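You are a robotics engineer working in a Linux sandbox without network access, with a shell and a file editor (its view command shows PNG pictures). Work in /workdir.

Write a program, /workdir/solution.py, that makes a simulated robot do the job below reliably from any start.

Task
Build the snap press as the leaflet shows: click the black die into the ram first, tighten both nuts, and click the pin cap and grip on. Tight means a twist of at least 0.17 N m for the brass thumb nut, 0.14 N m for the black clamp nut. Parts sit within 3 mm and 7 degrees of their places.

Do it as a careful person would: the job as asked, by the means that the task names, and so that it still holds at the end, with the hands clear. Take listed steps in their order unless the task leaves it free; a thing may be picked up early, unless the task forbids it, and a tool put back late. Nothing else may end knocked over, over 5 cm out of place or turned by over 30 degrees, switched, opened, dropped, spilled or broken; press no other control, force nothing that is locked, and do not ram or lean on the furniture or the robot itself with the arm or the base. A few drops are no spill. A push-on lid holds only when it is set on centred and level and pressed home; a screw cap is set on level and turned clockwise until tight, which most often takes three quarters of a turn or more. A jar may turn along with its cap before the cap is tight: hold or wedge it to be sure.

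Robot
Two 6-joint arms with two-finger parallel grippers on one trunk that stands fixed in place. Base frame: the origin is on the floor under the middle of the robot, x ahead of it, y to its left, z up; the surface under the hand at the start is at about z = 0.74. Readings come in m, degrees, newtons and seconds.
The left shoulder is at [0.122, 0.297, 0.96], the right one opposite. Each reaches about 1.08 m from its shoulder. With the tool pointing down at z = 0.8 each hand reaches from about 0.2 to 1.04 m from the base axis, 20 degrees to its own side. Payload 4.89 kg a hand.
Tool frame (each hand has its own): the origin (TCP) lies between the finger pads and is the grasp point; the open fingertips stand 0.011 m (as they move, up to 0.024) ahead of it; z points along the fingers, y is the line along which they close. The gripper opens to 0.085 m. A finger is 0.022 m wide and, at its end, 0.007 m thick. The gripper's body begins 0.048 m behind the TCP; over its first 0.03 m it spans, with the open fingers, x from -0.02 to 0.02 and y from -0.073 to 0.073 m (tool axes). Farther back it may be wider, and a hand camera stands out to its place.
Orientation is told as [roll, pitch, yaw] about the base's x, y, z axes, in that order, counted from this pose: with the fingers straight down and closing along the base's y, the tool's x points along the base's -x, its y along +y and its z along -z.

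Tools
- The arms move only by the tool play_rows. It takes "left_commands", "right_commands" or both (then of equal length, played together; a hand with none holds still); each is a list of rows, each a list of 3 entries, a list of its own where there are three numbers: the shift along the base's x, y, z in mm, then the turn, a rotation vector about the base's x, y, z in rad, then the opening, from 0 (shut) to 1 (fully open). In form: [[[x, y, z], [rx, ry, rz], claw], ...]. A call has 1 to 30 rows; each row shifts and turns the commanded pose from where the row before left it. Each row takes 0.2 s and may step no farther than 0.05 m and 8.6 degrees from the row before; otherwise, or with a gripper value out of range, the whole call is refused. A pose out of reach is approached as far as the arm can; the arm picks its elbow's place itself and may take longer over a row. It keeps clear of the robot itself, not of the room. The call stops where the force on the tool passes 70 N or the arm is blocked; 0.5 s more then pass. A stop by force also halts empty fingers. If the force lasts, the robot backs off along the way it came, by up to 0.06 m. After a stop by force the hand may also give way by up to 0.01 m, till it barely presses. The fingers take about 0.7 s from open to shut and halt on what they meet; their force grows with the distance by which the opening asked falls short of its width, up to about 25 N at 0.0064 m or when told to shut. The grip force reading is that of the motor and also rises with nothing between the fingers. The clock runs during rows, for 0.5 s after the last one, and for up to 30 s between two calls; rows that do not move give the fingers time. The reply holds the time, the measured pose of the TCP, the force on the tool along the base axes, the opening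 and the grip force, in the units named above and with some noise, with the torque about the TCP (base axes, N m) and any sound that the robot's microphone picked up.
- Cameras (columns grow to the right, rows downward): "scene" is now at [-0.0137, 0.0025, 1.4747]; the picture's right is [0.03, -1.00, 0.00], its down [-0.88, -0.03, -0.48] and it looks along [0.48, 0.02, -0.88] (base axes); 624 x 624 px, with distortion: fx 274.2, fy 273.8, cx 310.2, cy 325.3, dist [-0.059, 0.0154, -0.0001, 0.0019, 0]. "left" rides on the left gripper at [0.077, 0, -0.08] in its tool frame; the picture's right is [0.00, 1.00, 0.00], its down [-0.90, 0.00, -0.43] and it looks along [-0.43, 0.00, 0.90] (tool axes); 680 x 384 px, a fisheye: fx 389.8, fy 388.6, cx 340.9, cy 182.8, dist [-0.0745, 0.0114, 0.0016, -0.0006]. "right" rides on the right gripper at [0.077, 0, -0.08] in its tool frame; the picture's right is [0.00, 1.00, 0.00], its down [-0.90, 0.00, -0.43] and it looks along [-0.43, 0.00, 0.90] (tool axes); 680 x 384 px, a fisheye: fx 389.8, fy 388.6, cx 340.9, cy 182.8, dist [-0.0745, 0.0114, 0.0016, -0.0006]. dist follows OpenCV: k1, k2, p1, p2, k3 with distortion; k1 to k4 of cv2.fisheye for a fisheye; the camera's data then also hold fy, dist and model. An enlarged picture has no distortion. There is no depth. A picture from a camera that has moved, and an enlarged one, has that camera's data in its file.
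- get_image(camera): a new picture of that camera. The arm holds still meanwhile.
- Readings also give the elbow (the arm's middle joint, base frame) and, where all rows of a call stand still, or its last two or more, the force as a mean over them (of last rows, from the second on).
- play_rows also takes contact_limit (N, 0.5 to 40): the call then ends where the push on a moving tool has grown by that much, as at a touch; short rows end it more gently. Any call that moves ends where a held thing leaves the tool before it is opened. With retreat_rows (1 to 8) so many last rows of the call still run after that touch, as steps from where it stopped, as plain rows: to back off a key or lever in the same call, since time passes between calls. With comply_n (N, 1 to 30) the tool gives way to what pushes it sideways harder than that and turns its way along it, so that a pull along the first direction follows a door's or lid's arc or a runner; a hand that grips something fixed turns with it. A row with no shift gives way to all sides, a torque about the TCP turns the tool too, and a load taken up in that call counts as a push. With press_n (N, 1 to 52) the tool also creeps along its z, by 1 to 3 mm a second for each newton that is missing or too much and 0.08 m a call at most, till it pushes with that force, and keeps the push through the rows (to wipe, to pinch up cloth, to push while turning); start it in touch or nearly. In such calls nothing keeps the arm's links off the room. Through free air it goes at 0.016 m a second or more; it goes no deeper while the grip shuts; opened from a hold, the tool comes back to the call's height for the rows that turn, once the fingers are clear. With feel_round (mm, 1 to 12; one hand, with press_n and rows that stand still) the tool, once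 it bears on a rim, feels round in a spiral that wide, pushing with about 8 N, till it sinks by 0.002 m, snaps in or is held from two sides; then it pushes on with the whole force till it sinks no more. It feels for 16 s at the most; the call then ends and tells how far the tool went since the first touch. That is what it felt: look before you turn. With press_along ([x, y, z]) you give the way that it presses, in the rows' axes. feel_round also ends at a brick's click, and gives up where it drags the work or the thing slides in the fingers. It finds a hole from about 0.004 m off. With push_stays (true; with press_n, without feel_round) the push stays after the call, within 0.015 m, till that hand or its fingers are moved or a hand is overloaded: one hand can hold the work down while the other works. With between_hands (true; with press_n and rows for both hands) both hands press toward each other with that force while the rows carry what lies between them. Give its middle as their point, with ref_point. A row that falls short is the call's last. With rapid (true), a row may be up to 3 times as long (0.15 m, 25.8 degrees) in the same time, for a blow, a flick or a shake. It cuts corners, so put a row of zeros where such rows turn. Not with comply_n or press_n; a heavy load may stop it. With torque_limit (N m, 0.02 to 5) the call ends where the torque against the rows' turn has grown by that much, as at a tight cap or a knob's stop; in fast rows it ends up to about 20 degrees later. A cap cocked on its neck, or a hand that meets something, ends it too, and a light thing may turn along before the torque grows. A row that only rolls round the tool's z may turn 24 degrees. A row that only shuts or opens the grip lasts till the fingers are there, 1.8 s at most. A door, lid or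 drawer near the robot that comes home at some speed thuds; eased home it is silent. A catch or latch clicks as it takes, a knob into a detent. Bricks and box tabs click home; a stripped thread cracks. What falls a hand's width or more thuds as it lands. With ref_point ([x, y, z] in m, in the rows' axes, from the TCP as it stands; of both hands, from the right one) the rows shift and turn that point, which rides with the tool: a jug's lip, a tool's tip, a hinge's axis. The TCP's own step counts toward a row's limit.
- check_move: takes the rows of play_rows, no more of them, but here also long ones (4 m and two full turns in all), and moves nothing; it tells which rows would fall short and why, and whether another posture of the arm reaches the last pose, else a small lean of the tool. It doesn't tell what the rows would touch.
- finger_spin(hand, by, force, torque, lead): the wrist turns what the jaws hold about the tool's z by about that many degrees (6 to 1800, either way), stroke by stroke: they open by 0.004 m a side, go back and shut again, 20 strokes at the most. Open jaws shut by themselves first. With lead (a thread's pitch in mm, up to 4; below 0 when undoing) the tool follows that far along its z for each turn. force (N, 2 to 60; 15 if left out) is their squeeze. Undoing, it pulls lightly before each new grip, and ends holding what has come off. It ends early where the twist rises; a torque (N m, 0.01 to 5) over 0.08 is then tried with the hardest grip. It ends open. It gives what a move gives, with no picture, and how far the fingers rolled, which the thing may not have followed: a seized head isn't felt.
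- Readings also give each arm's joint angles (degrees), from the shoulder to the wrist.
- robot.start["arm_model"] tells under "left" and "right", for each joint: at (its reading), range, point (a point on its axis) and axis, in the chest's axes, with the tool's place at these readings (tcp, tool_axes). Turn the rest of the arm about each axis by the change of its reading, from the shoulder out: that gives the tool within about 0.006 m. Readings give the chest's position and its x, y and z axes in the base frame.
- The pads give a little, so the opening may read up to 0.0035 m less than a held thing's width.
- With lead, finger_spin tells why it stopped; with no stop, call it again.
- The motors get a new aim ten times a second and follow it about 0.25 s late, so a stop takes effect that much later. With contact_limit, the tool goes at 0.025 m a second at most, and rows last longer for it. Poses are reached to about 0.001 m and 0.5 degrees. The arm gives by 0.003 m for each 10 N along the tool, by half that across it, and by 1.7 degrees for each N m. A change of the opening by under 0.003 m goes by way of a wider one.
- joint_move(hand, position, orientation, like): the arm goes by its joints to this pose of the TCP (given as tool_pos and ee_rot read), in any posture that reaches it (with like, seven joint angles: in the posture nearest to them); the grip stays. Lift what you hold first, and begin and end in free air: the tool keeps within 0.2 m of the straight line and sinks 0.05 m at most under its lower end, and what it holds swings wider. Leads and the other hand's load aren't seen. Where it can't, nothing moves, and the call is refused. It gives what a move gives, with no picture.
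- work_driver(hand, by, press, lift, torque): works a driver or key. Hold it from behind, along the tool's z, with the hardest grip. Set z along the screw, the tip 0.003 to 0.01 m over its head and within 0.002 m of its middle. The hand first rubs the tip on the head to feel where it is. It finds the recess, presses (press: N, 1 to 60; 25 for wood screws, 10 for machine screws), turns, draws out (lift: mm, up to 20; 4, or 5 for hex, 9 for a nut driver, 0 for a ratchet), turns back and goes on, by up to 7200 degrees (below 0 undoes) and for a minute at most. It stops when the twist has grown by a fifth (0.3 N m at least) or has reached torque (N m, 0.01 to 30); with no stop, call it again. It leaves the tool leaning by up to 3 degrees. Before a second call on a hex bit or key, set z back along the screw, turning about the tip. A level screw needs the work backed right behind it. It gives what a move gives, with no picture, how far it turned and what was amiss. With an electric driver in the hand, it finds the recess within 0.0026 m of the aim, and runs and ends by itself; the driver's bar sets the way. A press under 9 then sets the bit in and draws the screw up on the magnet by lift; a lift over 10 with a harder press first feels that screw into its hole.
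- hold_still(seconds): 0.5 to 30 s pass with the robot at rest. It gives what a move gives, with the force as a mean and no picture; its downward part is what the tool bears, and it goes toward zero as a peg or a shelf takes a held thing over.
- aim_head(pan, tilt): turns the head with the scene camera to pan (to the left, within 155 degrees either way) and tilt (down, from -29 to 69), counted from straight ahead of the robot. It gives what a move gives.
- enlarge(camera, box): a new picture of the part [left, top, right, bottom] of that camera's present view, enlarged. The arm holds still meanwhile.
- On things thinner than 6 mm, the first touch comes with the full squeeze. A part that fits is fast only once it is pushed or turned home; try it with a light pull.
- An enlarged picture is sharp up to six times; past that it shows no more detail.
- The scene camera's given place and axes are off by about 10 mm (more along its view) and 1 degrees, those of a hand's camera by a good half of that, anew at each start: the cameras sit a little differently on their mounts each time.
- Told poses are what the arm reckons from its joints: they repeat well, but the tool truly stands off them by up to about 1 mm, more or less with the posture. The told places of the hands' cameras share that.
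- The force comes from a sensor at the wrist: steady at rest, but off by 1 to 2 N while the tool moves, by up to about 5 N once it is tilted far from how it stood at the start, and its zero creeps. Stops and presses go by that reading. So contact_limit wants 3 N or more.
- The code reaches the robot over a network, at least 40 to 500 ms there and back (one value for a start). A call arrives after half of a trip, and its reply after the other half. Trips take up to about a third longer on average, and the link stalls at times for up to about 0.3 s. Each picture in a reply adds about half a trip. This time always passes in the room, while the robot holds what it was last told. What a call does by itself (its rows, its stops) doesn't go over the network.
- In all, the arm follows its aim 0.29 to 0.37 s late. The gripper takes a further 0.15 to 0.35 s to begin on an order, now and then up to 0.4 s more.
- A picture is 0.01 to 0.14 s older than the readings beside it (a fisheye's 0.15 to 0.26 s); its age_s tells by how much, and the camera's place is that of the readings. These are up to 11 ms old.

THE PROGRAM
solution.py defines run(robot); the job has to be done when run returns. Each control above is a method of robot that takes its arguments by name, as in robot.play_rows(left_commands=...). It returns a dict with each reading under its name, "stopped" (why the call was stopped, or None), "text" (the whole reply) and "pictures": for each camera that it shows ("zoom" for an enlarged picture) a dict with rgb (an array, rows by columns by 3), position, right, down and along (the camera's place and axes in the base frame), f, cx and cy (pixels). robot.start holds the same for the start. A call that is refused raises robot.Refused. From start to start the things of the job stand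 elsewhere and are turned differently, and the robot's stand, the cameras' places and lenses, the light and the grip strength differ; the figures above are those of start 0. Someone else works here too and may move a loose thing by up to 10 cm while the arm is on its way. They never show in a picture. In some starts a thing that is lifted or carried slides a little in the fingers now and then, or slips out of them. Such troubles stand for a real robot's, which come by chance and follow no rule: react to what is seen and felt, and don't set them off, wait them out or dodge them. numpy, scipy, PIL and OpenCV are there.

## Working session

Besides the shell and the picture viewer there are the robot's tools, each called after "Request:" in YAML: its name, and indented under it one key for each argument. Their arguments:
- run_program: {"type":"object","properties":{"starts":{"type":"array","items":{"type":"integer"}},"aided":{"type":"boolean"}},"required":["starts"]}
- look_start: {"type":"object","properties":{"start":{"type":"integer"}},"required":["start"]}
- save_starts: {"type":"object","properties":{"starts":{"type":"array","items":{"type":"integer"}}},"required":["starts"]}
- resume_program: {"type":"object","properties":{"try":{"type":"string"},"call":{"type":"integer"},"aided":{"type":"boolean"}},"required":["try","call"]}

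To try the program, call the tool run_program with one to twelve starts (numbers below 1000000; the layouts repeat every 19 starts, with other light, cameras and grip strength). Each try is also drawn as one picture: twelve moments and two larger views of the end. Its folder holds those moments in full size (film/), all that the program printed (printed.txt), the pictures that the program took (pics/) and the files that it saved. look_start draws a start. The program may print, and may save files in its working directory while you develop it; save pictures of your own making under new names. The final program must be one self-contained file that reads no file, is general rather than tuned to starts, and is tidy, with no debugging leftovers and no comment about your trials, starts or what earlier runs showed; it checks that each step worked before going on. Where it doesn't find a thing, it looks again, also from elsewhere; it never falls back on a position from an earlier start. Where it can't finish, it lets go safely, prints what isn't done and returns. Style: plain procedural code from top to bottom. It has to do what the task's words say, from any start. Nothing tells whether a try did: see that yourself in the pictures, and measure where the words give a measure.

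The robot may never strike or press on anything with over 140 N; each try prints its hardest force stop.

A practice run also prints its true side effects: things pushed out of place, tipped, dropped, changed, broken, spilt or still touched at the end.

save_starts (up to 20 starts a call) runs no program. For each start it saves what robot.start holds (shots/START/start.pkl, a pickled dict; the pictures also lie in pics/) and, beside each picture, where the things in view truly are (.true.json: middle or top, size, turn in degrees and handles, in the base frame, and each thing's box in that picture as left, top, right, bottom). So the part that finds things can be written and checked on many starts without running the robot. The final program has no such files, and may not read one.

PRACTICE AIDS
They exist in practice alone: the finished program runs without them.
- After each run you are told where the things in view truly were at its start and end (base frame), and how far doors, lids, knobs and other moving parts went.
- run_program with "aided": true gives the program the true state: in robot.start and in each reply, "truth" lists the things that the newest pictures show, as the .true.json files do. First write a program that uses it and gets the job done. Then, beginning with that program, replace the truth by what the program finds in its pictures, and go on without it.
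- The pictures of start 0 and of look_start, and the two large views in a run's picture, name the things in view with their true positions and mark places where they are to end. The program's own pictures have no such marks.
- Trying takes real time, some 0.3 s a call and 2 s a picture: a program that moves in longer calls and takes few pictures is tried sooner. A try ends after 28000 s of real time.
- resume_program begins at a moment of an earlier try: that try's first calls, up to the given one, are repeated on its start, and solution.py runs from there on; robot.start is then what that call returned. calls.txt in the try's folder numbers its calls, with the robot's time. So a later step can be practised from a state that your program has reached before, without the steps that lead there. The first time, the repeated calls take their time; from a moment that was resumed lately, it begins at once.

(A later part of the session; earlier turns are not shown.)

```bash
cd /workdir; cat src/25_parts.py src/30_vision.py
```

```text
def surface(shape, spacing):
    """Points all over a shape, about so far apart."""
    points = [shape["point"]]
    for a, b, c in shape["tri"]:
        n = int(max(np.linalg.norm(b - a), np.linalg.norm(c - a), np.linalg.norm(c - b)) / spacing) + 1
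        u, v = np.tril_indices(n + 1)
        points.append(a + np.outer(u - v, b - a) / n + np.outer(v, c - a) / n)
    points = np.vstack(points)
    return points[np.unique(np.floor(points / spacing), axis=0, return_index=True)[1]]


def patch(x0, x1, z0, z1):
    """Points of a part's middle plane, y = 0, over which the two pads can bear."""
    x, z = np.meshgrid(np.linspace(x0, x1, int((x1 - x0) / 2) + 1), np.linspace(z0, z1, int(z1 - z0) + 1))
    return np.stack([x.ravel(), 0 * x.ravel(), z.ravel()], 1)


def rests(hull, centre, spins):
    """The directions, in a part's own axes, that can point down while it lies still on a flat table."""
    if spins:
        radius = np.hypot(hull[:, 0], hull[:, 1])
        hull, centre = np.c_[np.r_[radius, -radius], np.tile(hull[:, 2], 2)].round(1), centre[::2]
    faces, found = ConvexHull(hull).equations, []
    normal, gap = faces[:, :-1], -faces[:, :-1] @ centre - faces[:, -1]
    for i in np.argsort(gap):
        down = np.array([abs(normal[i, 0]), 0, normal[i, 1]]) if spins else normal[i]
        if gap[i] <= gap[normal @ normal[i] > np.cos(np.radians(8))].min() and all(angle(down, d) > 12 for d in found):
            leaning = unit(normal[i] + 0.07 * unit(np.random.default_rng(0).normal(size=(60, len(centre)))))
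            if ((hull - centre) @ leaning.T).max(0).min() > gap[i]:
                found.append(down)
    return found


def part(shape, colour, grams, centre, holds, spins=False):
    """holds: (width, patch, the patch's axes) for each place where the part can be gripped; spins: it is round about its z."""
    cloud, centre, hull = surface(shape, 3.0), np.array(centre, float), shape["tri"].reshape(-1, 3)
    hull = hull[ConvexHull(hull).vertices]
    return dict(shape=shape, colour=colour, grams=grams, centre=centre, holds=holds, spins=spins, cloud=cloud, rests=rests(hull, centre, spins),
                skin=np.vstack([hull, cloud[::3]]),
                low=cloud.min(0), high=cloud.max(0), size=np.linalg.norm(cloud - centre, axis=1).max())


def turned_part(profile, colour, grams, centre, holds, *marks):
    holds = [(width, patch(0, 0, z0, z1), np.eye(3)) for width, z0, z1 in holds]
    return part(join(lathe(profile), *marks), colour, grams, [0, 0, centre], holds, spins=True)


def ruling(xs, ys):
    """The white lines on the board, without their crossings."""
    steps = np.array([-15, -5, 5, 15])
    rows = [[x, y + d, 0] for x in xs for y in np.arange(-375, 376, 50) for d in steps]
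    columns = [[x + d, y, 0] for y in ys for x in np.arange(-130, 71, 50) for d in steps]
    n = len(rows) + len(columns)
    return dict(tri=np.zeros((0, 3, 3)), point=np.array(rows + columns, float), tangent=np.array([Y] * len(rows) + [X] * len(columns)),
                n1=np.tile(Z, (n, 1)), n2=np.tile(Z, (n, 1)), sharp=np.ones(n, bool), line=True)


def cradle(x, y, gap, bed, top):
    return join(box(x - gap - 4.2, x + gap + 4.2, y - 5, y + 5, 0, bed), box(x + gap, x + gap + 4.2, y - 5, y + 5, bed, top),
                box(x - gap - 4.2, x - gap, y - 5, y + 5, bed, top))


# The press's own axes: from the middle of the frame's foot, x towards the column, y to the left, z up.
UPRIGHT = pose(axes=turn(X, 90))
CHEEK = [[38 + 13 * np.cos(a), 81 + 13 * np.sin(a)] for a in np.linspace(0, np.pi, 13)] + [[25, 35], [51, 35]]
RAM = [(0, 0), (12.1, 0), (13, 0.9), (13, 10), (8, 10), (8, 70.6), (7, 72)]
FRAME = join(soft_box(-85, 85, -60, 60, 0, 15, 3), soft_box(30, 70, -20, 20, 15, 75, 3),
             lathe([(17, 15), (18, 15), (16, 30), (6.4, 30), (5.4, 29), (5.4, 16), (0, 16)], pose([-50, 0, 0])),
             lathe([(2.95, 14), (2.95, 26), (2, 28), (0, 28)], pose([-7, 42, 0]), 16),
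             lathe([(2.95, 14), (2.95, 30), (2, 32), (0, 32)], pose([-7, -42, 0]), 16),
             loft([square(*s) for s in ((11, 11, 74), (11, 11, 75), (11, 11, 105), (9, 9, 109), (0, 0, 109))], pose([50, 0, 0])),
             lathe([(4, 108), (4, 120), (3, 121), (0, 121)], pose([50, 0, 0]), 16))
BOARD = box(-170, 110, -430, 430, -9, 0)
FITTINGS = join(box(-125, -95, 134, 230, 0, 14), mouth(4.6, [-110, 214.6, 14], Z), mouth(5.8, [-110, 149.4, 14], Z),
                cradle(-30, -185, 4.6, 14, 19), cradle(-30, -222, 10.6, 8, 19),
                cradle(70, -135, 6.7, 14, 21), cradle(70, -215, 6.7, 14, 21))
GRID = ruling([-155.1, -105.1, -55.1, -5.1, 45.0, 95.5], [-401.3, -350.6, -300.1, -250.1, -200.9, -150.5, -100.2, -49.9, -0.7,
                                                        49.5, 99.7, 150.1, 198.9, 249.4, 299.8, 350.4, 399.7])
PARTS = {
    "frame": part(FRAME, "blue", 3000, [0, 0, 15], []),
    "black die": turned_part([(0, 0), (2.8, 0), (3.7, 1), (3.7, 9), (7.5, 9), (7.5, 23.5), (6, 25), (0, 25)],
                             "black", 25, 15.5, [(15, 9, 23.5)]),
    "ram": turned_part(RAM + [(5, 72), (4, 71), (4, 62), (0, 62)], "steel", 135, 29, [(26, 1, 10), (16, 10, 70)]),
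    "ram with die": turned_part(RAM + [(7.5, 72), (7.5, 86.5), (6, 88), (0, 88)], "steel", 160, 37, [(26, 1, 10), (16, 10, 70)]),
    "brass die": turned_part([(0, 0), (4.1, 0), (5.1, 1), (5.1, 12), (11, 12), (11, 23), (10, 24), (0, 24)],
                             "brass", 45, 15.9, [(22, 12, 23)], mouth(7.5, [0, 0, 24], Z), mouth(5.5, [0, 0, 24], Z)),
    "edge guide": part(join(box(-19, 19, -55, 55, 0, 4.7), box(-23.6, -19, -22, 22, 0, 28),
                            *[mouth(3.6, [0, y, z], up) for y in (-42, 42) for z, up in ((4.7, Z), (0, -Z))]),
                       "steel", 190, [-4.8, 0, 5], [(44, patch(-23.3, -19.3, 6, 28), np.eye(3))]),
    "thumb nut": turned_part([(3.35, 0), (7.5, 0), (7.5, 6), (11.85, 6), (11.85, 16), (10.85, 17), (3.35, 17), (3.35, 0)],
                             "brass", 45, 10.1, [(24, 6, 16)]),
    "head": part(join(lathe([(8.4, 0), (17, 0), (17, 35), (9.4, 35), (8.4, 34), (8.4, 0)]), soft_box(9, 83, -13.6, 13.6, 0, 35, 2),
                      loft([square(*s) for s in ((11.5, 11.5, 0), (20, 20, 0), (20, 20, 35), (11.5, 11.5, 35), (11.5, 11.5, 0))],
                           pose([100, 0, 0])),
                      prism(CHEEK, 6.6, 13.6, UPRIGHT), prism(CHEEK, -13.6, -6.6, UPRIGHT),
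                      *[mouth(5.3, [38, side * y, 81], side * way) for side in (-1, 1) for y, way in ((13.6, Y), (6.6, -Y))]),
                 "blue", 450, [51, 0, 23], [(27.2, patch(26, 50, 50, 90), np.eye(3))]),
    "clamp nut": turned_part([(4.4, 0), (12, 0), (12, 5), (15.8, 5), (15.8, 16), (14.8, 17), (4.4, 17), (4.4, 0)],
                             "black", 20, 9.5, [(32, 5, 16)]),
    "spring": turned_part([(9.5, 0.6), (11.7, 0.6), (11.7, 26.8), (9.5, 26.8), (9.5, 0.6)], "steel", 15, 13.7, [(23.4, 1, 26)]),
    "lever": part(join(prism([[-11, -3.8], [-6.8, -8], [124, -8], [124, 8], [-6.8, 8], [-11, 3.8]], -6, 6, UPRIGHT),
                       lathe([(5, 123), (5, 153), (4, 155), (0, 155)], pose(axes=swing(Z, X)), 20),
                       mouth(5.2, [0, 6, 0], Y), mouth(5.2, [0, -6, 0], -Y)),
                  "steel", 220, [65, 0, 0], [(12, patch(30, 122, -8, 8), np.eye(3)), (16, patch(30, 122, -6, 6), turn(X, 90))]),
    "pin": turned_part([(0, 0), (2.3, 0), (4, 3), (4, 38), (10, 38), (10, 53), (9, 54), (0, 54)],
                       "steel", 55, 38.6, [(20, 38, 53), (8, 3, 38)]),
    "cap": turned_part([(0, 11), (4.2, 11), (4.2, 1), (5.2, 0), (10, 0), (10, 15), (8, 17), (0, 17)], "brass", 6, 8.8, [(20, 0, 15)]),
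    "grip": turned_part([(0, 30), (5.2, 30), (5.2, 1), (6.2, 0), (12, 0), (12, 58), (10, 60), (0, 60)], "red", 30, 31, [(24, 0, 58)]),
}
CRADLED = {"lever": pose([70, -110, 22], turn(Z, -90)), "pin": pose([-30, -176, 18], swing(Z, -Y))}
HINGED = pose([38, 0, 81], turn(Z, 180) @ turn(Y, 1.4))
EITHER_WAY_UP = {"spring": pose([0, 0, 27.4], turn(X, 180)), "lever": pose(axes=turn(X, 180))}
# For each part: what it sits on and, in that thing's axes, its pose there, the way in, how many mm before its seat it
# enters, and the middle and half the size of the region to look at.
CHEEKS = [38, 0, 72], 26
SEATS = {
    "black die": ("ram", pose([0, 0, 63]), -Z, 9, ([0, 0, 42], 36)),
    "brass die": ("frame", pose([-50, 0, 18]), -Z, 12, ([-50, 0, 25], 22)),
    "edge guide": ("frame", pose([-7, 0, 15]), -Z, 17, ([-25, 0, 15], 62)),
    "thumb nut": ("frame", pose([-7, -42, 21]), -Z, 11, ([-7, -42, 20], 24)),
    "head": ("frame", pose([-50, 0, 75]), -Z, 46, ([50, 0, 85], 40)),
    "clamp nut": ("frame", pose([50, 0, 110]), -Z, 11, ([50, 0, 115], 14)),
    "spring": ("head", pose([0, 0, 34.5]), -Z, 1, ([6, 0, 35], 26)),
    "ram with die": ("head", pose([0, 0, 72.7], turn(X, 180)), -Z, 78, ([12, 0, 40], 34)),
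    "lever": ("head", pose([38, 0, 85], turn(Z, 180)), X, 24, CHEEKS),
    "pin": ("head", pose([38, 24.2, 81], swing(Z, -Y)), Y, 38, CHEEKS),
    "cap": ("head", pose([38, 14.2, 81], swing(Z, Y)), -Y, 11, CHEEKS),
    "grip": ("lever", pose([125, 0, 0], swing(Z, X)), -X, 30, ([125, 0, 0], 32)),
}
LEAFLET = prism([[0, 0], [193, 0], [97, 265]], -210, 210, UPRIGHT)


# ---------------------------------------------------------------- cameras and edges

def project(view, points):
    q = (np.asarray(points, float) - view["T"][:3, 3]) @ view["T"][:3, :3]
    depth = np.maximum(q[..., 2], 1e-3)
    x, y = q[..., 0] / depth, q[..., 1] / depth
    k = view["dist"]
    if view["model"] == "fisheye":
        r = np.hypot(x, y) + 1e-12
        t = np.arctan(r)
        s = t * (1 + k[0] * t ** 2 + k[1] * t ** 4 + k[2] * t ** 6 + k[3] * t ** 8) / r
        x, y = x * s, y * s
    elif view["model"] == "radial":
        r2 = np.minimum(x * x + y * y, 4)
        s = 1 + k[0] * r2 + k[1] * r2 ** 2 + k[4] * r2 ** 3
        x, y = x * s + 2 * k[2] * x * y + k[3] * (r2 + 2 * x * x), y * s + k[2] * (r2 + 2 * y * y) + 2 * k[3] * x * y
    uv = np.stack([view["f"] * x + view["cx"], view["fy"] * y + view["cy"]], -1)
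    return np.where(q[..., 2:] > 1, uv, -1e4).clip(-1e4, 1e4)


def spot_at(view, uv, height):
    """The point at that height that shows at the pixel uv of an enlarged picture."""
    ray = view["T"][:3, :3] @ [(uv[0] - view["cx"]) / view["f"], (uv[1] - view["cy"]) / view["fy"], 1]
    return view["T"][:3, 3] + ray * (height - view["T"][2, 3]) / min(ray[2], -0.05)


def pixels_per_mm(view, point):
    ray = unit(point - view["T"][:3, 3])
    side = unit(np.cross(ray, view["T"][:3, 1]))
    return np.sqrt(abs(np.linalg.det(project(view, point + np.array([side, np.cross(ray, side)])) - project(view, point))))


def inside(view, uv, margin=0):
    h, w = view["rgb"].shape[:2]
    return (uv[..., 0] >= margin) & (uv[..., 0] <= w - 1 - margin) & (uv[..., 1] >= margin) & (uv[..., 1] <= h - 1 - margin)


def sample(image, uv):
    uv = uv.astype(np.float32)
    return cv2.remap(image, uv[..., 0], uv[..., 1], cv2.INTER_LINEAR, borderMode=cv2.BORDER_REPLICATE)


def hidden(points, eye, tri):
    """Which of the points lie behind any of the triangles, seen from the eye."""
    a, b, c = tri[:, 0] - eye, tri[:, 1] - eye, tri[:, 2] - eye
    normal = np.cross(b - a, c - a)
    reach = (normal * a).sum(1)
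    front = reach < 0
    a, b, c, normal, reach = a[front], b[front], c[front], normal[front], reach[front]
    far = np.linalg.norm(points - eye, axis=1)
    ray = (points - eye) / far[:, None]
    hit = (ray @ np.cross(a, b).T < 0) & (ray @ np.cross(b, c).T < 0) & (ray @ np.cross(c, a).T < 0)
    return (hit & ((ray @ normal.T) * (far[:, None] - 0.7) < reach)).any(1)


def outline(shape, T, view, screens=None, most=260, rough=False):
    """Indices of the shape's edge points that show in the view; screens are triangles of things in the way."""
    eye = apply(inv(T), view["T"][:3, 3])
    ray = unit(eye - shape["point"])
    f1, f2 = (ray * shape["n1"]).sum(1), (ray * shape["n2"]).sum(1)
    index = np.flatnonzero(((f1 > 0) != (f2 > 0)) | (shape["sharp"] & (f1 > 0.02)))
    index = index[np.abs((ray[index] * shape["tangent"][index]).sum(1)) < 0.97]
    index = index[inside(view, project(view, apply(T, shape["point"][index])), 4)]
    if len(index) > most:
        index = index[np.linspace(0, len(index) - 1, most).astype(int)]
    if not rough:
        index = index[~hidden(shape["point"][index], eye, shape["tri"])]
    if screens is not None and len(screens):
        index = index[~hidden(apply(T, shape["point"][index]), view["T"][:3, 3], screens)]
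    return index


def across(shape, T, view, index):
    """Where edge points fall in the view, the direction across the edge there, and the pixels to a mm."""
    points = apply(T, shape["point"][index])
    uv = project(view, points)
    along = project(view, points + 0.1 * shape["tangent"][index] @ T[:3, :3].T) - uv
    return uv, unit(along)[:, ::-1] * [-1, 1], np.percentile(np.linalg.norm(along, axis=1), 75) * 10


def silhouette(view, shape, T):
    mask = np.zeros(view["rgb"].shape[:2], np.uint8)
    for triangle in project(view, apply(T, shape["tri"])):
        if triangle.min() > -9e3:
            cv2.fillConvexPoly(mask, np.rint(triangle * 8).astype(np.int32), 1, shift=3)
    return mask


def softened(view, halvings):
    """The view's picture, evened in contrast, blurred and halved so many times."""
    levels = view["soft"]
    if not levels:
        levels.append(cv2.GaussianBlur(np.sqrt(view["rgb"].astype(np.float32) + 8), (0, 0), 0.9))
    while len(levels) <= halvings:
        levels.append(cv2.pyrDown(levels[-1]))
    return levels[halvings]


def edginess(view, uv, normal, offsets, blur, line=False):
    """How strong an edge (or a bright line) of the right direction is, at the offsets across each point."""
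    halvings = int(np.clip(np.log2(max(blur, 1) * 1.33), 0, 3))
    at = (uv[:, None] + offsets[None, :, None] * normal[:, None]) / 2 ** halvings
    tangent = normal[:, ::-1] * [-1, 1]
    read = lambda i, j: sample(softened(view, halvings), at + (i * normal + j * tangent)[:, None])
    if line:
        left, middle, right = ((read(i, -1.5) + read(i, 0) + read(i, 1.5)).sum(2) for i in (-2.2, 0, 2.2))
        return 0.3 * np.maximum(2 * middle - left - right - 0.6 * abs(left - right), 0)
    a, b, c, d = (read(i, j) for i in (0.8, -0.8) for j in (0.8, -0.8))
    return 0.8 * np.maximum(np.linalg.norm(a + b - c - d, axis=2) - np.linalg.norm(a - b + c - d, axis=2), 0)


def match(view, uv, normal, reach, scale, line):
    """For each point the best edge within about reach mm across it: its offset in pixels and a weight."""
    reach = max(reach * scale, 1.1)
    step = 0.6 if line else max(0.5, reach / 10)
    offsets = np.arange(-int(1.5 * reach / step + 2), int(1.5 * reach / step + 2) + 1) * step
    e = edginess(view, uv, normal, offsets, scale / 2.5 if line else reach / 6, line)
    mid = e[:, 1:-1]
    worth = ((mid > e[:, :-2]) & (mid >= e[:, 2:])) * mid ** 2 / (mid ** 2 + EDGE ** 2)
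    best = (worth * np.sqrt(np.sqrt(mid)) * np.exp(-0.8 * (offsets[1:-1] / reach) ** 2)).argmax(1)
    rows = np.arange(len(uv))
    low, top, high = e[rows, best], e[rows, best + 1], e[rows, best + 2]
    fine = np.clip(0.5 * (low - high) / np.minimum(low - 2 * top + high, -1e-6), -0.5, 0.5)
    return offsets[best + 1] + fine * step, worth[rows, best]


def adjust(staged, spread, reaches, x=None, most=260):
    """The numbers x, likely within their spreads, that lay the edges of staged(x) on those in the pictures.

    staged(x) is a list of (view, shape, pose, screens). The edges are sought within each reach in turn.
    """
    spread = np.array(spread, float)
    x = np.zeros(len(spread)) if x is None else x
    for reach in reaches:
        probes = [staged(x + 1e-3 * e) for e in np.diag(spread)]
        slopes, gaps, weights = [np.zeros((0, len(x)))], [[]], [[]]
        for k, (view, shape, T, screens) in enumerate(staged(x)):
            index = outline(shape, T, view, screens, most)
            if len(index) > 3:
                uv, normal, scale = across(shape, T, view, index)
                gap, weight = match(view, uv, normal, reach, scale, "line" in shape)
                moved = np.array([project(p[k][0], apply(p[k][2], shape["point"][index])) for p in probes])
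                slopes.append(((moved - uv) * normal).sum(2).T * 1e3 / scale)
                gaps.append(gap / scale)
                weights.append(weight)
        J, gap, weight = np.vstack(slopes), np.concatenate(gaps), np.concatenate(weights) / max(0.5, reach / 2) ** 2
        step = np.zeros(len(x))
        for width in (1, 0.7, 0.5, 0.4, 0.4):
            w = weight / (1 + ((gap - J @ step) / (width * reach)) ** 2) ** 2
            step = np.linalg.solve(J.T @ (J * w[:, None]) + np.eye(len(x)), J.T @ (w * gap) - x / spread)
        x = x + step * spread
    return x


def support(view, shape, T, screens=None, within=0.3):
    """For each edge point in sight, from 0 to 1, how surely the picture shows an edge there."""
    index = outline(shape, T, view, screens, 400)
    if len(index) < 4:
        return np.zeros(1)
    uv, normal, scale = across(shape, T, view, index)
    gap, weight = match(view, uv, normal, 2 * within, scale, "line" in shape)
    return weight * np.exp(-0.5 * (gap / max(within * scale, 0.7)) ** 2)


def plan_view(views, low, high, scale):
    """One picture, straight down from the camera that took the views, of a rectangle in the press's axes."""
    P, eye = S["press"], apply(inv(S["press"]), views[0]["T"][:3, 3])
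    y, x = np.meshgrid(np.arange(high[1], low[1], -1 / scale), np.arange(high[0], low[0], -1 / scale))
    ground = apply(P, np.stack([x, y, 0 * x], -1))
    rgb, best = np.zeros(x.shape + (3,), np.uint8), np.full(x.shape, -1.0)
    for view in views:
        uv = project(view, ground)
        worth = np.where(inside(view, uv, 1), np.minimum(uv, np.array(view["rgb"].shape[1::-1]) - uv).min(2) * view["f"] ** 2, -2)
        rgb[worth > best] = sample(view["rgb"], uv)[worth > best]
        best = np.maximum(best, worth)
    return dict(camera=views[0]["camera"], rgb=rgb, soft=[], model=None, dist=None, T=P @ pose(eye, np.array([-Y, -X, -Z]).T),
                f=scale * eye[2], fy=scale * eye[2], cx=scale * (high[1] - eye[1]), cy=scale * (high[0] - eye[0]))


def cropped(view, uv, half, zoom):
    """The square of the view within half pixels of uv, scaled by zoom."""
    size, corner = int(2 * half * zoom) + 1, np.asarray(uv) - half
    rgb = cv2.getRectSubPix(view["rgb"], (2 * int(half) + 9,) * 2, (float(uv[0]), float(uv[1])))
    rgb = cv2.GaussianBlur(rgb, (0, 0), 0.4 / zoom) if zoom < 0.8 else rgb
    start = (int(half) + 4 - half) * zoom
    rgb = cv2.warpAffine(rgb, np.array([[zoom, 0, -start], [0, zoom, -start]]), (size, size))
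    return dict(view, rgb=rgb, soft=[], f=view["f"] * zoom, fy=view["fy"] * zoom,
                cx=(view["cx"] - corner[0]) * zoom, cy=(view["cy"] - corner[1]) * zoom)


def hue(view, colour):
    """From 0 to 1 for each pixel, how much it has the colour of that name; the green of the board sets the white."""
    rgb = cv2.GaussianBlur(view["rgb"].astype(np.float32), (0, 0), 0.8) * (MAT / S["mat"][view["camera"]]).astype(np.float32)
    r, g, b = np.moveaxis(np.log(rgb + 6), 2, 0)
    red, blue, light = r - g, b - g, g - np.log(MAT[1] + 6)
    ramp = lambda v, low, high: ((v - low) / (high - low)).clip(0, 1)
    neutral = ramp(blue, -0.19, -0.11) * ramp(blue, 0.16, 0.09) * ramp(red, -0.16, -0.09) * ramp(red, 0.2, 0.12)
    if colour == "ground":
        return ramp(blue, -0.55, -0.45) * ramp(blue, -0.08, -0.15) * ramp(abs(red), 0.4, 0.32) * ramp(light, -1.1, -0.8)
    if colour == "steel":
        return neutral * ramp(light, -1.1, -0.8)
    if colour == "black":
        return np.maximum(neutral * ramp(light, -0.2, -0.45), ramp(light, -0.9, -1.2) * ramp(abs(blue), 0.5, 0.35) * ramp(blue, 0.25, 0.1) * ramp(red, 0.5, 0.3))
    if colour == "blue":
        return ramp(blue, 0.05, 0.16) * ramp(red, -0.05, -0.2)
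    if colour == "red":
        return ramp(red, 0.5, 0.8)
    return ramp(blue, -0.47, -0.65) * ramp(red, 0.8, 0.6)


def scan(view, shape, colour, points, poses, middle, size, window):
    """For each pose, how well the shape fits at best when it is slid in the picture by up to window mm, and that slide."""
    scale = pixels_per_mm(view, middle)
    zoom = min(26 / size / scale, 1.5)
    small = cropped(view, project(view, middle), (1.6 * size + window) * scale + 4, zoom)
    picture = np.sqrt(small["rgb"].astype(np.float32) + 8)
    du, dv = (cv2.Sobel(picture, -1, *d) / 4 for d in ((1, 0), (0, 1)))
    e = np.array([np.linalg.norm(du * np.cos(a) + dv * np.sin(a), axis=2) for a in np.arange(8) * np.pi / 8])
    e = np.maximum(e - np.roll(e, 4, 0), 0) ** 2
    maps = [cv2.GaussianBlur(cv2.dilate(m / (m + 0.5), np.ones((3, 3))), (0, 0), 0.7) for m in e] + [hue(small, colour)]
    maps, side = np.array(maps, np.float32).ravel(), len(picture)
    steps = np.arange(-int(window * scale * zoom / 2), int(window * scale * zoom / 2) + 1) * 2
    slides = np.stack(np.meshgrid(steps, steps), -1).reshape(-1, 2)
    found = []
    for T in poses:
        index = outline(shape, T, small, most=90, rough=True)
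        if len(index) > 5:
            uv, normal, _ = across(shape, T, small, index)
            way = np.rint(np.arctan2(normal[:, 1], normal[:, 0]) * 8 / np.pi).astype(int) % 8
            body = np.unique(np.rint(project(small, apply(T, points)) / 5).astype(int) @ [5, 5 * side]) + 8 * side ** 2
            edge, body = (maps.take(at[:, None] + slides @ [1, side], mode="clip") for at in (np.rint(uv).astype(int) @ [1, side] + way * side ** 2, body))
            score = edge.mean(0) + (0.15 if colour == "steel" else 0.5) * (body - 0.5).sum(0) / np.sqrt(50 * len(body))
            found.append((score.max(), T, slides[score.argmax()] / zoom))
    return sorted(found, key=lambda f: -f[0])
```

```bash
cd /workdir; cat dev/trace.py dev/full.py dev/last.sh dev/show.py dev/ed.py dev/all.py; cat src/20_mesh.py
```

```text
# ---- tracing
LOG=dict(calls=0,views=0,marks=[],verbose=False)
_order,_close_view,_plan,_likeness,_look_in_hand,_look_at_loose=order,close_view,plan,likeness,look_in_hand,look_at_loose
def say(*a): print(*a,flush=True); open('log.txt','a').write(' '.join(str(x) for x in a)+'\n')
def note(*a): open('log.txt','a').write(f"  [{LOG['calls']} {S['reading']['clock']:.0f}s] "+' '.join(str(x) for x in a)+'\n')
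def local(T): return apply(inv(S['press']),T[:3,3])
def order(name,**k):
    LOG['calls']+=1
    r=_order(name,**k)
    if name=='check_move' and 'fall short' in r['text']: note('check_move',r['text'][-230:].replace('\n',' '))
    if name not in('enlarge','get_image','check_move','aim_head') and (r['stopped'] or r.get('heard') or (set(k)-{'left_commands','right_commands','torque_limit','seconds'} and k.get('contact_limit')!=7)):
        h=LOG['hand']=k.get('hand') or ('left' if 'left_commands' in k else 'right' if 'right_commands' in k else LOG.get('hand','right'))
        note(name,h,{a:b for a,b in k.items() if 'commands' not in a and a!='hand'},'at',local(tool(h)),'F',force_on(h),'M',np.array(r[h+'_torque']),'op %.1f'%opening_of(h),
             {a:str(b)[:50 if a=='stopped' else 200] for a,b in r.items() if b and not a.startswith(('left','right','chest','head','stopped ')) and a not in('text','pictures','truth','clock')})
    return r
def close_view(*a,**k):
    v=_close_view(*a,**k); LOG['views']+=1; v['id']=LOG['views']; keep(f"v{v['id']}",v); LOG['view']=v; return v
def mark(name,T,text=''):
    LOG['marks'].append((LOG['view']['id'],name,T,text)); pickle.dump(LOG['marks'],open('marks.pkl','wb'))
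def plan(name,*a):
    t=time.time(); r=_plan(name,*a); note('plan',name,S['last plan'],'%.1fs'%(time.time()-t)); return r
def look_in_hand(h):
    n,H=S['held'][h]; ok=_look_in_hand(h)
    if ok:
        v=LOG['view']; H2=S['held'][h][1]; l=_likeness(v,n,v['tool']@H2,finger_mesh(h,v['tool']))
        note('in hand',n,'v%d'%v['id'],'l %.2f'%l,'mid',middle(n,H2),'d',middle(n,H2)-middle(n,H),np.degrees(rotvec(H2[:3,:3]@H[:3,:3].T)),'op %.1f'%opening_of(h),'Fz %.1f'%force_on(h)[2],'tool',(inv(tool(h))@v['tool'])[:3,3]); mark(n,v['tool']@H2,'held %.2f'%l)
    else: say('LOST',n,opening_of(h))
    return ok
def look_at_loose(h,n):
    old=S['at'][n]; d=_look_at_loose(h,n); v=LOG['view']; T=S['at'][n]; l=_likeness(v,n,T,screens_for(v,n))
    note('loose',n,'v%d'%v['id'],'l %.2f'%l,'moved %.1f'%d,middle(n,T)-middle(n,old),'at',local(T),'tilt %.1f'%angle(T[:3,2],Z)); mark(n,T,'loose %.2f'%l); return d
def checkpoint(name):
    order('hold_still',seconds=0.5); S['log']=(LOG['calls'],LOG['views']); dump(name); say('==',name,'call',LOG['calls'],'t %.0f'%S['reading']['clock'])
def restore(robot,path):
    S.clear(); S.update(pickle.load(open(path,'rb'))); S.update(robot=robot,reading=robot.start); LOG['calls'],LOG['views']=S['log']; S.setdefault('idle',{}); S.setdefault('taken',{}); S.setdefault('clicked',False); S.setdefault('gone',['ram','black die'] if 'ram with die' in S['at'] else ['ram with die'])

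_play=play
def play(hand,path,*a,**k):
    r=_play(hand,path,*a,**k)
    if LOG['verbose']: note('play',hand,'off',tool(hand)[:3,3]-path[-1][:3,3],np.degrees(rotvec(tool(hand)[:3,:3]@path[-1][:3,:3].T)),'F',force_on(hand),'op %.1f'%opening_of(hand))
    return r
_sight,_slide_in,_vantage=sight,slide_in,vantage
def vantage(h,n,hover):
    T=_vantage(h,n,hover); note('vantage',n,(T-hover)[:3,3],'tool z',hover[:3,2],'x',hover[:3,0]); return T
def sight(h,n):
    on=SEATS[n][0]; old=pose_of(on); T=_sight(h,n); v=LOG['view']; s=support(v,PARTS[on]['shape'],T,screens_for(v,on))
    note('sight',on,'v%d'%v['id'],'s %.2f n %d'%(s.mean(),len(s)),'d seat',(seat_of(n,T)[0]-seat_of(n,old)[0])[:3,3],np.degrees(rotvec(T[:3,:3]@old[:3,:3].T))); mark(on,T,'sight %.2f'%s.mean()); return T
def slide_in(h,seat,*a,**k):
    r=_slide_in(h,seat,*a,**k); n,H=S['held'][h]; note('slid',n,r,'off',(tool(h)@H-seat)[:3,3],'origin',local(tool(h)@H),'load',force_on(h)-S['idle'][h]); return r
install.__defaults__=(slide_in,None,None)
_confirm,_pinch_round,_line_up_eye,_fit=confirm,pinch_round,line_up_eye,fit
def confirm(h,n):
    seat=seat_of(n)[0]; old=S['at'][n]; k=LOG['views']+1
    try: _confirm(h,n)
    finally:
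        v=loadv('v%d'%k); T=S['at'].get(n,old); s=support(v,PARTS[n]['shape'],T,screens_for(v,n),0.5); LOG['view']=v
        note('confirm',n,'v%d'%k,'s %.2f n %d'%(s.mean(),len(s)),local(T),'off seat',middle(n,T)-middle(n,seat),'tilt %.1f'%angle(T[:3,2],seat[:3,2]),'yaw %.1f'%wrap(heading(T[:3,0])-heading(seat[:3,0]))); mark(n,T,'confirm')
_move_both=move_both
def move_both(by):
    _move_both(by); LOG.setdefault('pinch',[]).append('/'.join('%.0f,%.0f'%tuple((force_on(h)-S['idle'][h])@S['press'][:3,:2]*[-SIDE[h],SIDE[h]]) for h in HANDS))
def pinch_round(*a):
    LOG['pinch']=[]; r=_pinch_round(*a); note('pinch',a,'%.3f'%r,*LOG['pinch']); return r
def fit(views,n,T,*a,**k):
    U=_fit(views,n,T,*a,**k)
    if LOG.get('fits'): note('  fit',n,'v%d'%views[0]['id'],local(U),'d',(U-T)[:3,3],np.degrees(rotvec(U[:3,:3]@T[:3,:3].T))); mark(n,U,'fit')
    return U
def line_up_eye():
    LOG['fits']=True
    try: _line_up_eye()
    finally: LOG['fits']=False
def shot(h,n,T=None):
    T=S['at'][n] if T is None else T; v=close_view(h,box_of(n,T,12)); sc=screens_for(v,n); U=fit([v],n,T,[1.5,1.5,1.5,2,2,2],(3,2,1.4,1,.7,.5),sc)
    note('shot',n,'v%d'%v['id'],'l %.2f'%_likeness(v,n,U,sc),local(U),'d',(U-T)[:3,3],np.degrees(rotvec(U[:3,:3]@T[:3,:3].T))); mark(n,U,'shot'); return U
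def stereo(hand,names,at=(-20,0,120),dist=230,ways=((-80,50),(-30,45),(0,20))):
    views=[]
    for yaw,slant in ways:
        if travel(hand,viewpoint(hand,apply(S['press'],at),dist,SIDE[hand]*yaw,slant)):
            views.append(close_view(hand,np.vstack([box_of(n,S['at'][n],5) for n in names])))
            for n in names:
                v=views[-1]; T=fit([v],n,S['at'][n],[1.5,1.5,1.5,2,2,2],(3,2,1.4,1,.7,.5),screens_for(v,n)); note('  one',n,local(T),np.degrees(rotvec(T[:3,:3]@seat_of(n)[0][:3,:3].T))); mark(n,T,'stereo')
    for n in names:
        T0=S['at'][n]; c=pose(middle(n,T0)); moved=lambda x:nudged(c,x)@inv(c)@T0
        T=moved(adjust(lambda x:[(v,PARTS[n]['shape'],moved(x),screens_for(v,n)) for v in views],[2,2,2,.03,.03,.03],(3,2,1.4,1,.7,.5)))
        note('stereo',n,local(T),np.degrees(rotvec(T[:3,:3]@seat_of(n)[0][:3,:3].T))); S['at'][n]=T
import traceback
_perform=perform
def attempt(action):
    try: action(); return True
    except (RuntimeError,S['robot'].Refused) as e:
        say('TROUBLE',LOG['calls'],str(e)[:150]); open('log.txt','a').write(traceback.format_exc()[-1500:]); dump('trouble%d'%LOG['calls']); return False
def perform(parts,step):
    ok=_perform(parts,step); n=[w for w,p,s in STEPS if s is step][0]; k=[s for w,p,s in STEPS].index(step)
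    order('hold_still',seconds=0.5); S['log']=(LOG['calls'],LOG['views']); dump('step%d'%k); note('==',k,n,ok); return ok
_seek=seek
def seek(names):
    note('SEEK',names)
    _seek(names); note('sought',{n:(local(S['at'][n]).round().tolist(),round(angle(S['at'][n][:3,2],Z)),round(S['scores'][n],2).item()) for n in names})
def carry_on(robot,path,first,last=99):
    restore(robot,path)
    for words,parts,step in STEPS[first:last+1]:
        if not perform(parts,step): say('NOT DONE',words); return
    attempt(free_hands); say('BUILT')
#!/bin/bash
# last.sh [n lines]: the log of the newest run, and its overlays in pics/a.png
cd /workdir; d=$(ls -d runs/* | tail -1); echo $d; tail -${1:-200} $d/log.txt | cut -c1-${2:-300}; python3 dev/show.py $d
exec(open('dev/all.py').read())
import sys
d=sys.argv[1]; ids=[int(a) for a in sys.argv[2:]]; M=pickle.load(open(d+'/marks.pkl','rb')); ims=[]
if ids: M=[m for i in ids for m in ([m for m in M if m[0]==i] or [(i,None,None,'')])]
M=M[-18:]; size=520 if len(M)<=3 else 390 if len(M)<=8 else 260
for i,n,T,t in M:
    v=loadv(f'{d}/v{i}'); ims.append(label(draw(v,[(FRAME if n=='frame' else PARTS[n]['shape'],T)] if n else [],size,None),f'v{i} {n} {t}'))
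tile(ims,min(len(ims),1560//size))
def sub(f,a,b,n=1):
    f='/workdir/'+f; s=open(f).read(); assert s.count(a)>=1,(f,a); assert n!=1 or s.count(a)==1,('many',f,a); open(f,'w').write(s.replace(a,b))
import glob as _g
for _f in sorted(_g.glob('/workdir/src/*.py'))+['/workdir/dev/devkit.py']: exec(compile(open(_f).read(),_f,'exec'))
# ---------------------------------------------------------------- shapes

def loft(loops, T=np.eye(4), closed=True):
    """A surface through a row of loops: its triangles, and points along its edges with the normals on both sides."""
    loops = apply(T, np.array(loops, float))
    onward = np.roll(loops, -1, 1)
    a, b, c, d = loops[:-1], onward[:-1], onward[1:], loops[1:]
    normal = unit(np.cross(c - a, d - b))
    rings = (loops[1:-1], onward[1:-1], normal[:-1], normal[1:])
    seams = (a, d, np.roll(normal, 1, 1), normal)
    start, end, n1, n2 = [np.vstack([r.reshape(-1, 3), s.reshape(-1, 3)]) for r, s in zip(rings, seams)]
    length = np.linalg.norm(end - start, axis=1)
    bend = (n1 * n2).sum(1)
    count = np.where((length > 0.05) & (bend < 0.9999), (length / 1.6 + 0.83).astype(int).clip(1), 0)
    edge = np.repeat(np.arange(len(count)), count)
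    share = np.concatenate([(np.arange(n) + 0.5) / n for n in count if n])[:, None]
    tri = np.vstack([np.stack(t, 2).reshape(-1, 3, 3) for t in ((a, b, c), (a, c, d))])
    area = np.linalg.norm(np.cross(tri[:, 1] - tri[:, 0], tri[:, 2] - tri[:, 0]), axis=1)
    return dict(tri=tri[(area > 1e-6) & closed], point=start[edge] * (1 - share) + end[edge] * share,
                tangent=unit(end - start)[edge], n1=n1[edge], n2=n2[edge], sharp=(bend < 0.9)[edge])


def ring(radius, z, n=28):
    a = np.arange(n) * 2 * np.pi / n
    return np.stack([radius * np.cos(a), radius * np.sin(a), np.full(n, z)], 1)


def square(half_x, half_y, z):
    return [[half_x, -half_y, z], [half_x, half_y, z], [-half_x, half_y, z], [-half_x, -half_y, z]]


def lathe(profile, T=np.eye(4), n=28):
    return loft([ring(r, z, n) for r, z in profile], T)


def prism(outline, z0, z1, T=np.eye(4)):
    outline = np.array(outline, float)
    middle = np.tile(outline.mean(0), (len(outline), 1))
    return loft([np.c_[o, np.full(len(o), z)] for o, z in ((middle, z0), (outline, z0), (outline, z1), (middle, z1))], T)


def box(x0, x1, y0, y1, z0, z1):
    return prism([[x1, y0], [x1, y1], [x0, y1], [x0, y0]], z0, z1)


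def soft_box(x0, x1, y0, y1, z0, z1, r):
    """A box whose upright and upper edges are rounded."""
    steps = np.radians([0, 22.5, 45, 67.5, 90])
    centres = np.repeat([[x1 - r, y1 - r], [x0 + r, y1 - r], [x0 + r, y0 + r], [x1 - r, y0 + r]], 5, 0)
    around = (steps + np.radians([[0], [90], [180], [270]])).ravel()
    out = np.stack([np.cos(around), np.sin(around)], 1)
    levels = [(r, z0)] + [(r * np.cos(a) + 0.01, z1 - r + r * np.sin(a)) for a in steps]
    bottom, top = (np.tile([(x0 + x1) / 2, (y0 + y1) / 2, z], (20, 1)) for z in (z0, z1))
    return loft([bottom] + [np.c_[centres + out * size, np.full(20, z)] for size, z in levels] + [top])


def mouth(radius, place, facing):
    """The rim of a hole in a flat face: an edge to look for, with no body."""
    T = pose(np.array(place) + 0.02 * np.array(facing), swing(Z, facing))
    rim = loft([ring(radius + 0.01, 0), ring(radius, 0), ring(radius, -0.01)], T, closed=False)
    rim["n2"] = rim["n1"]
    return rim


def join(*pieces):
    return {key: np.concatenate([p[key] for p in pieces]) for key in ("tri", "point", "tangent", "n1", "n2", "sharp")}


def placed(shape, T):
    R = T[:3, :3]
    return dict(tri=apply(T, shape["tri"]), point=apply(T, shape["point"]), tangent=shape["tangent"] @ R.T,
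                n1=shape["n1"] @ R.T, n2=shape["n2"] @ R.T, sharp=shape["sharp"])
```

```bash
cd /workdir; ls runs | sed 's/_start.*//' | uniq -c | awk '$1>1' | tr '\n' ' '; echo; df -h /workdir | tail -1; du -sh runs; free -m; for d in runs/027_start*; do echo $d $(stat -c '%y' $d/printed.txt | cut -c12-19); done; echo; grep -h ' loose ' runs/0[12][0-9]_*/log.txt runs/03*/log.txt | awk '{for(i=1;i<=NF;i++) if($i=="loose") s=i; n=$(s+1); if($(s+2)!~/^v[0-9]/) n=n"_"$(s+2); for(i=s;i<=NF;i++) if($i=="l") {print n, $(i+1); break}}' | sort | awk '{a[$1]=a[$1]" "$2} END{for(k in a) print k":"a[k]}' | cut -c1-260
```

```text
      3 005       2 007       9 008       8 009       2 010       4 027 
/dev/vda        252G  3.6G   78G   5% /
1.9G	runs
               total        used        free      shared  buff/cache   available
Mem:            3984         286        3698          13         227        3697
Swap:              0           0           0
runs/027_start12 17:59:08
runs/027_start14 18:02:12
runs/027_start3 17:49:46
runs/027_start8 17:52:07

clamp_nut: 0.93 0.94 0.98 0.98
cap: 1.15 1.16 1.20 1.24 1.25 1.25 1.25 1.26 1.26 1.27 1.27 1.27 1.28 1.28 1.28 1.32
ram_with: 0.71 1.00 1.00 1.01 1.06 1.11 1.11 1.11 1.13
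brass_die: 1.13 1.14 1.14 1.15 1.16 1.18 1.18 1.22
pin: 0.84 0.87 0.89 0.93 0.95 0.96 0.98 0.98 1.06 1.09 1.09 1.12 1.20 1.21 1.22
thumb_nut: 0.67 0.69 0.70 0.70 0.70 0.71 0.71 0.71 0.71 0.71 0.71 0.71 0.71 0.71 0.71 0.72 0.72 0.72 0.72 0.73 0.73 0.73 0.73 0.74 0.74 0.74 0.74 0.74 0.74 0.74 0.74 0.75 0.75 0.75 0.75 0.75 0.76 0.76 0.76 0.76 0.76 0.76 0.76 0.77 0.77 0.77 0.77 0.77 0.77 0.78
ram: 1.04 1.06 1.09 1.17
edge_guide: 1.13 1.16 1.23 1.23 1.23 1.23 1.23 1.24
spring: 1.14 1.18 1.20 1.23
lever: 1.15 1.16 1.20 1.20 1.20 1.20 1.21 1.22 1.22 1.27
head: 1.08 1.10 1.10 1.14
grip: 1.26 1.28 1.29 1.35
black_die: 1.12 1.15 1.16 1.17 1.17
```

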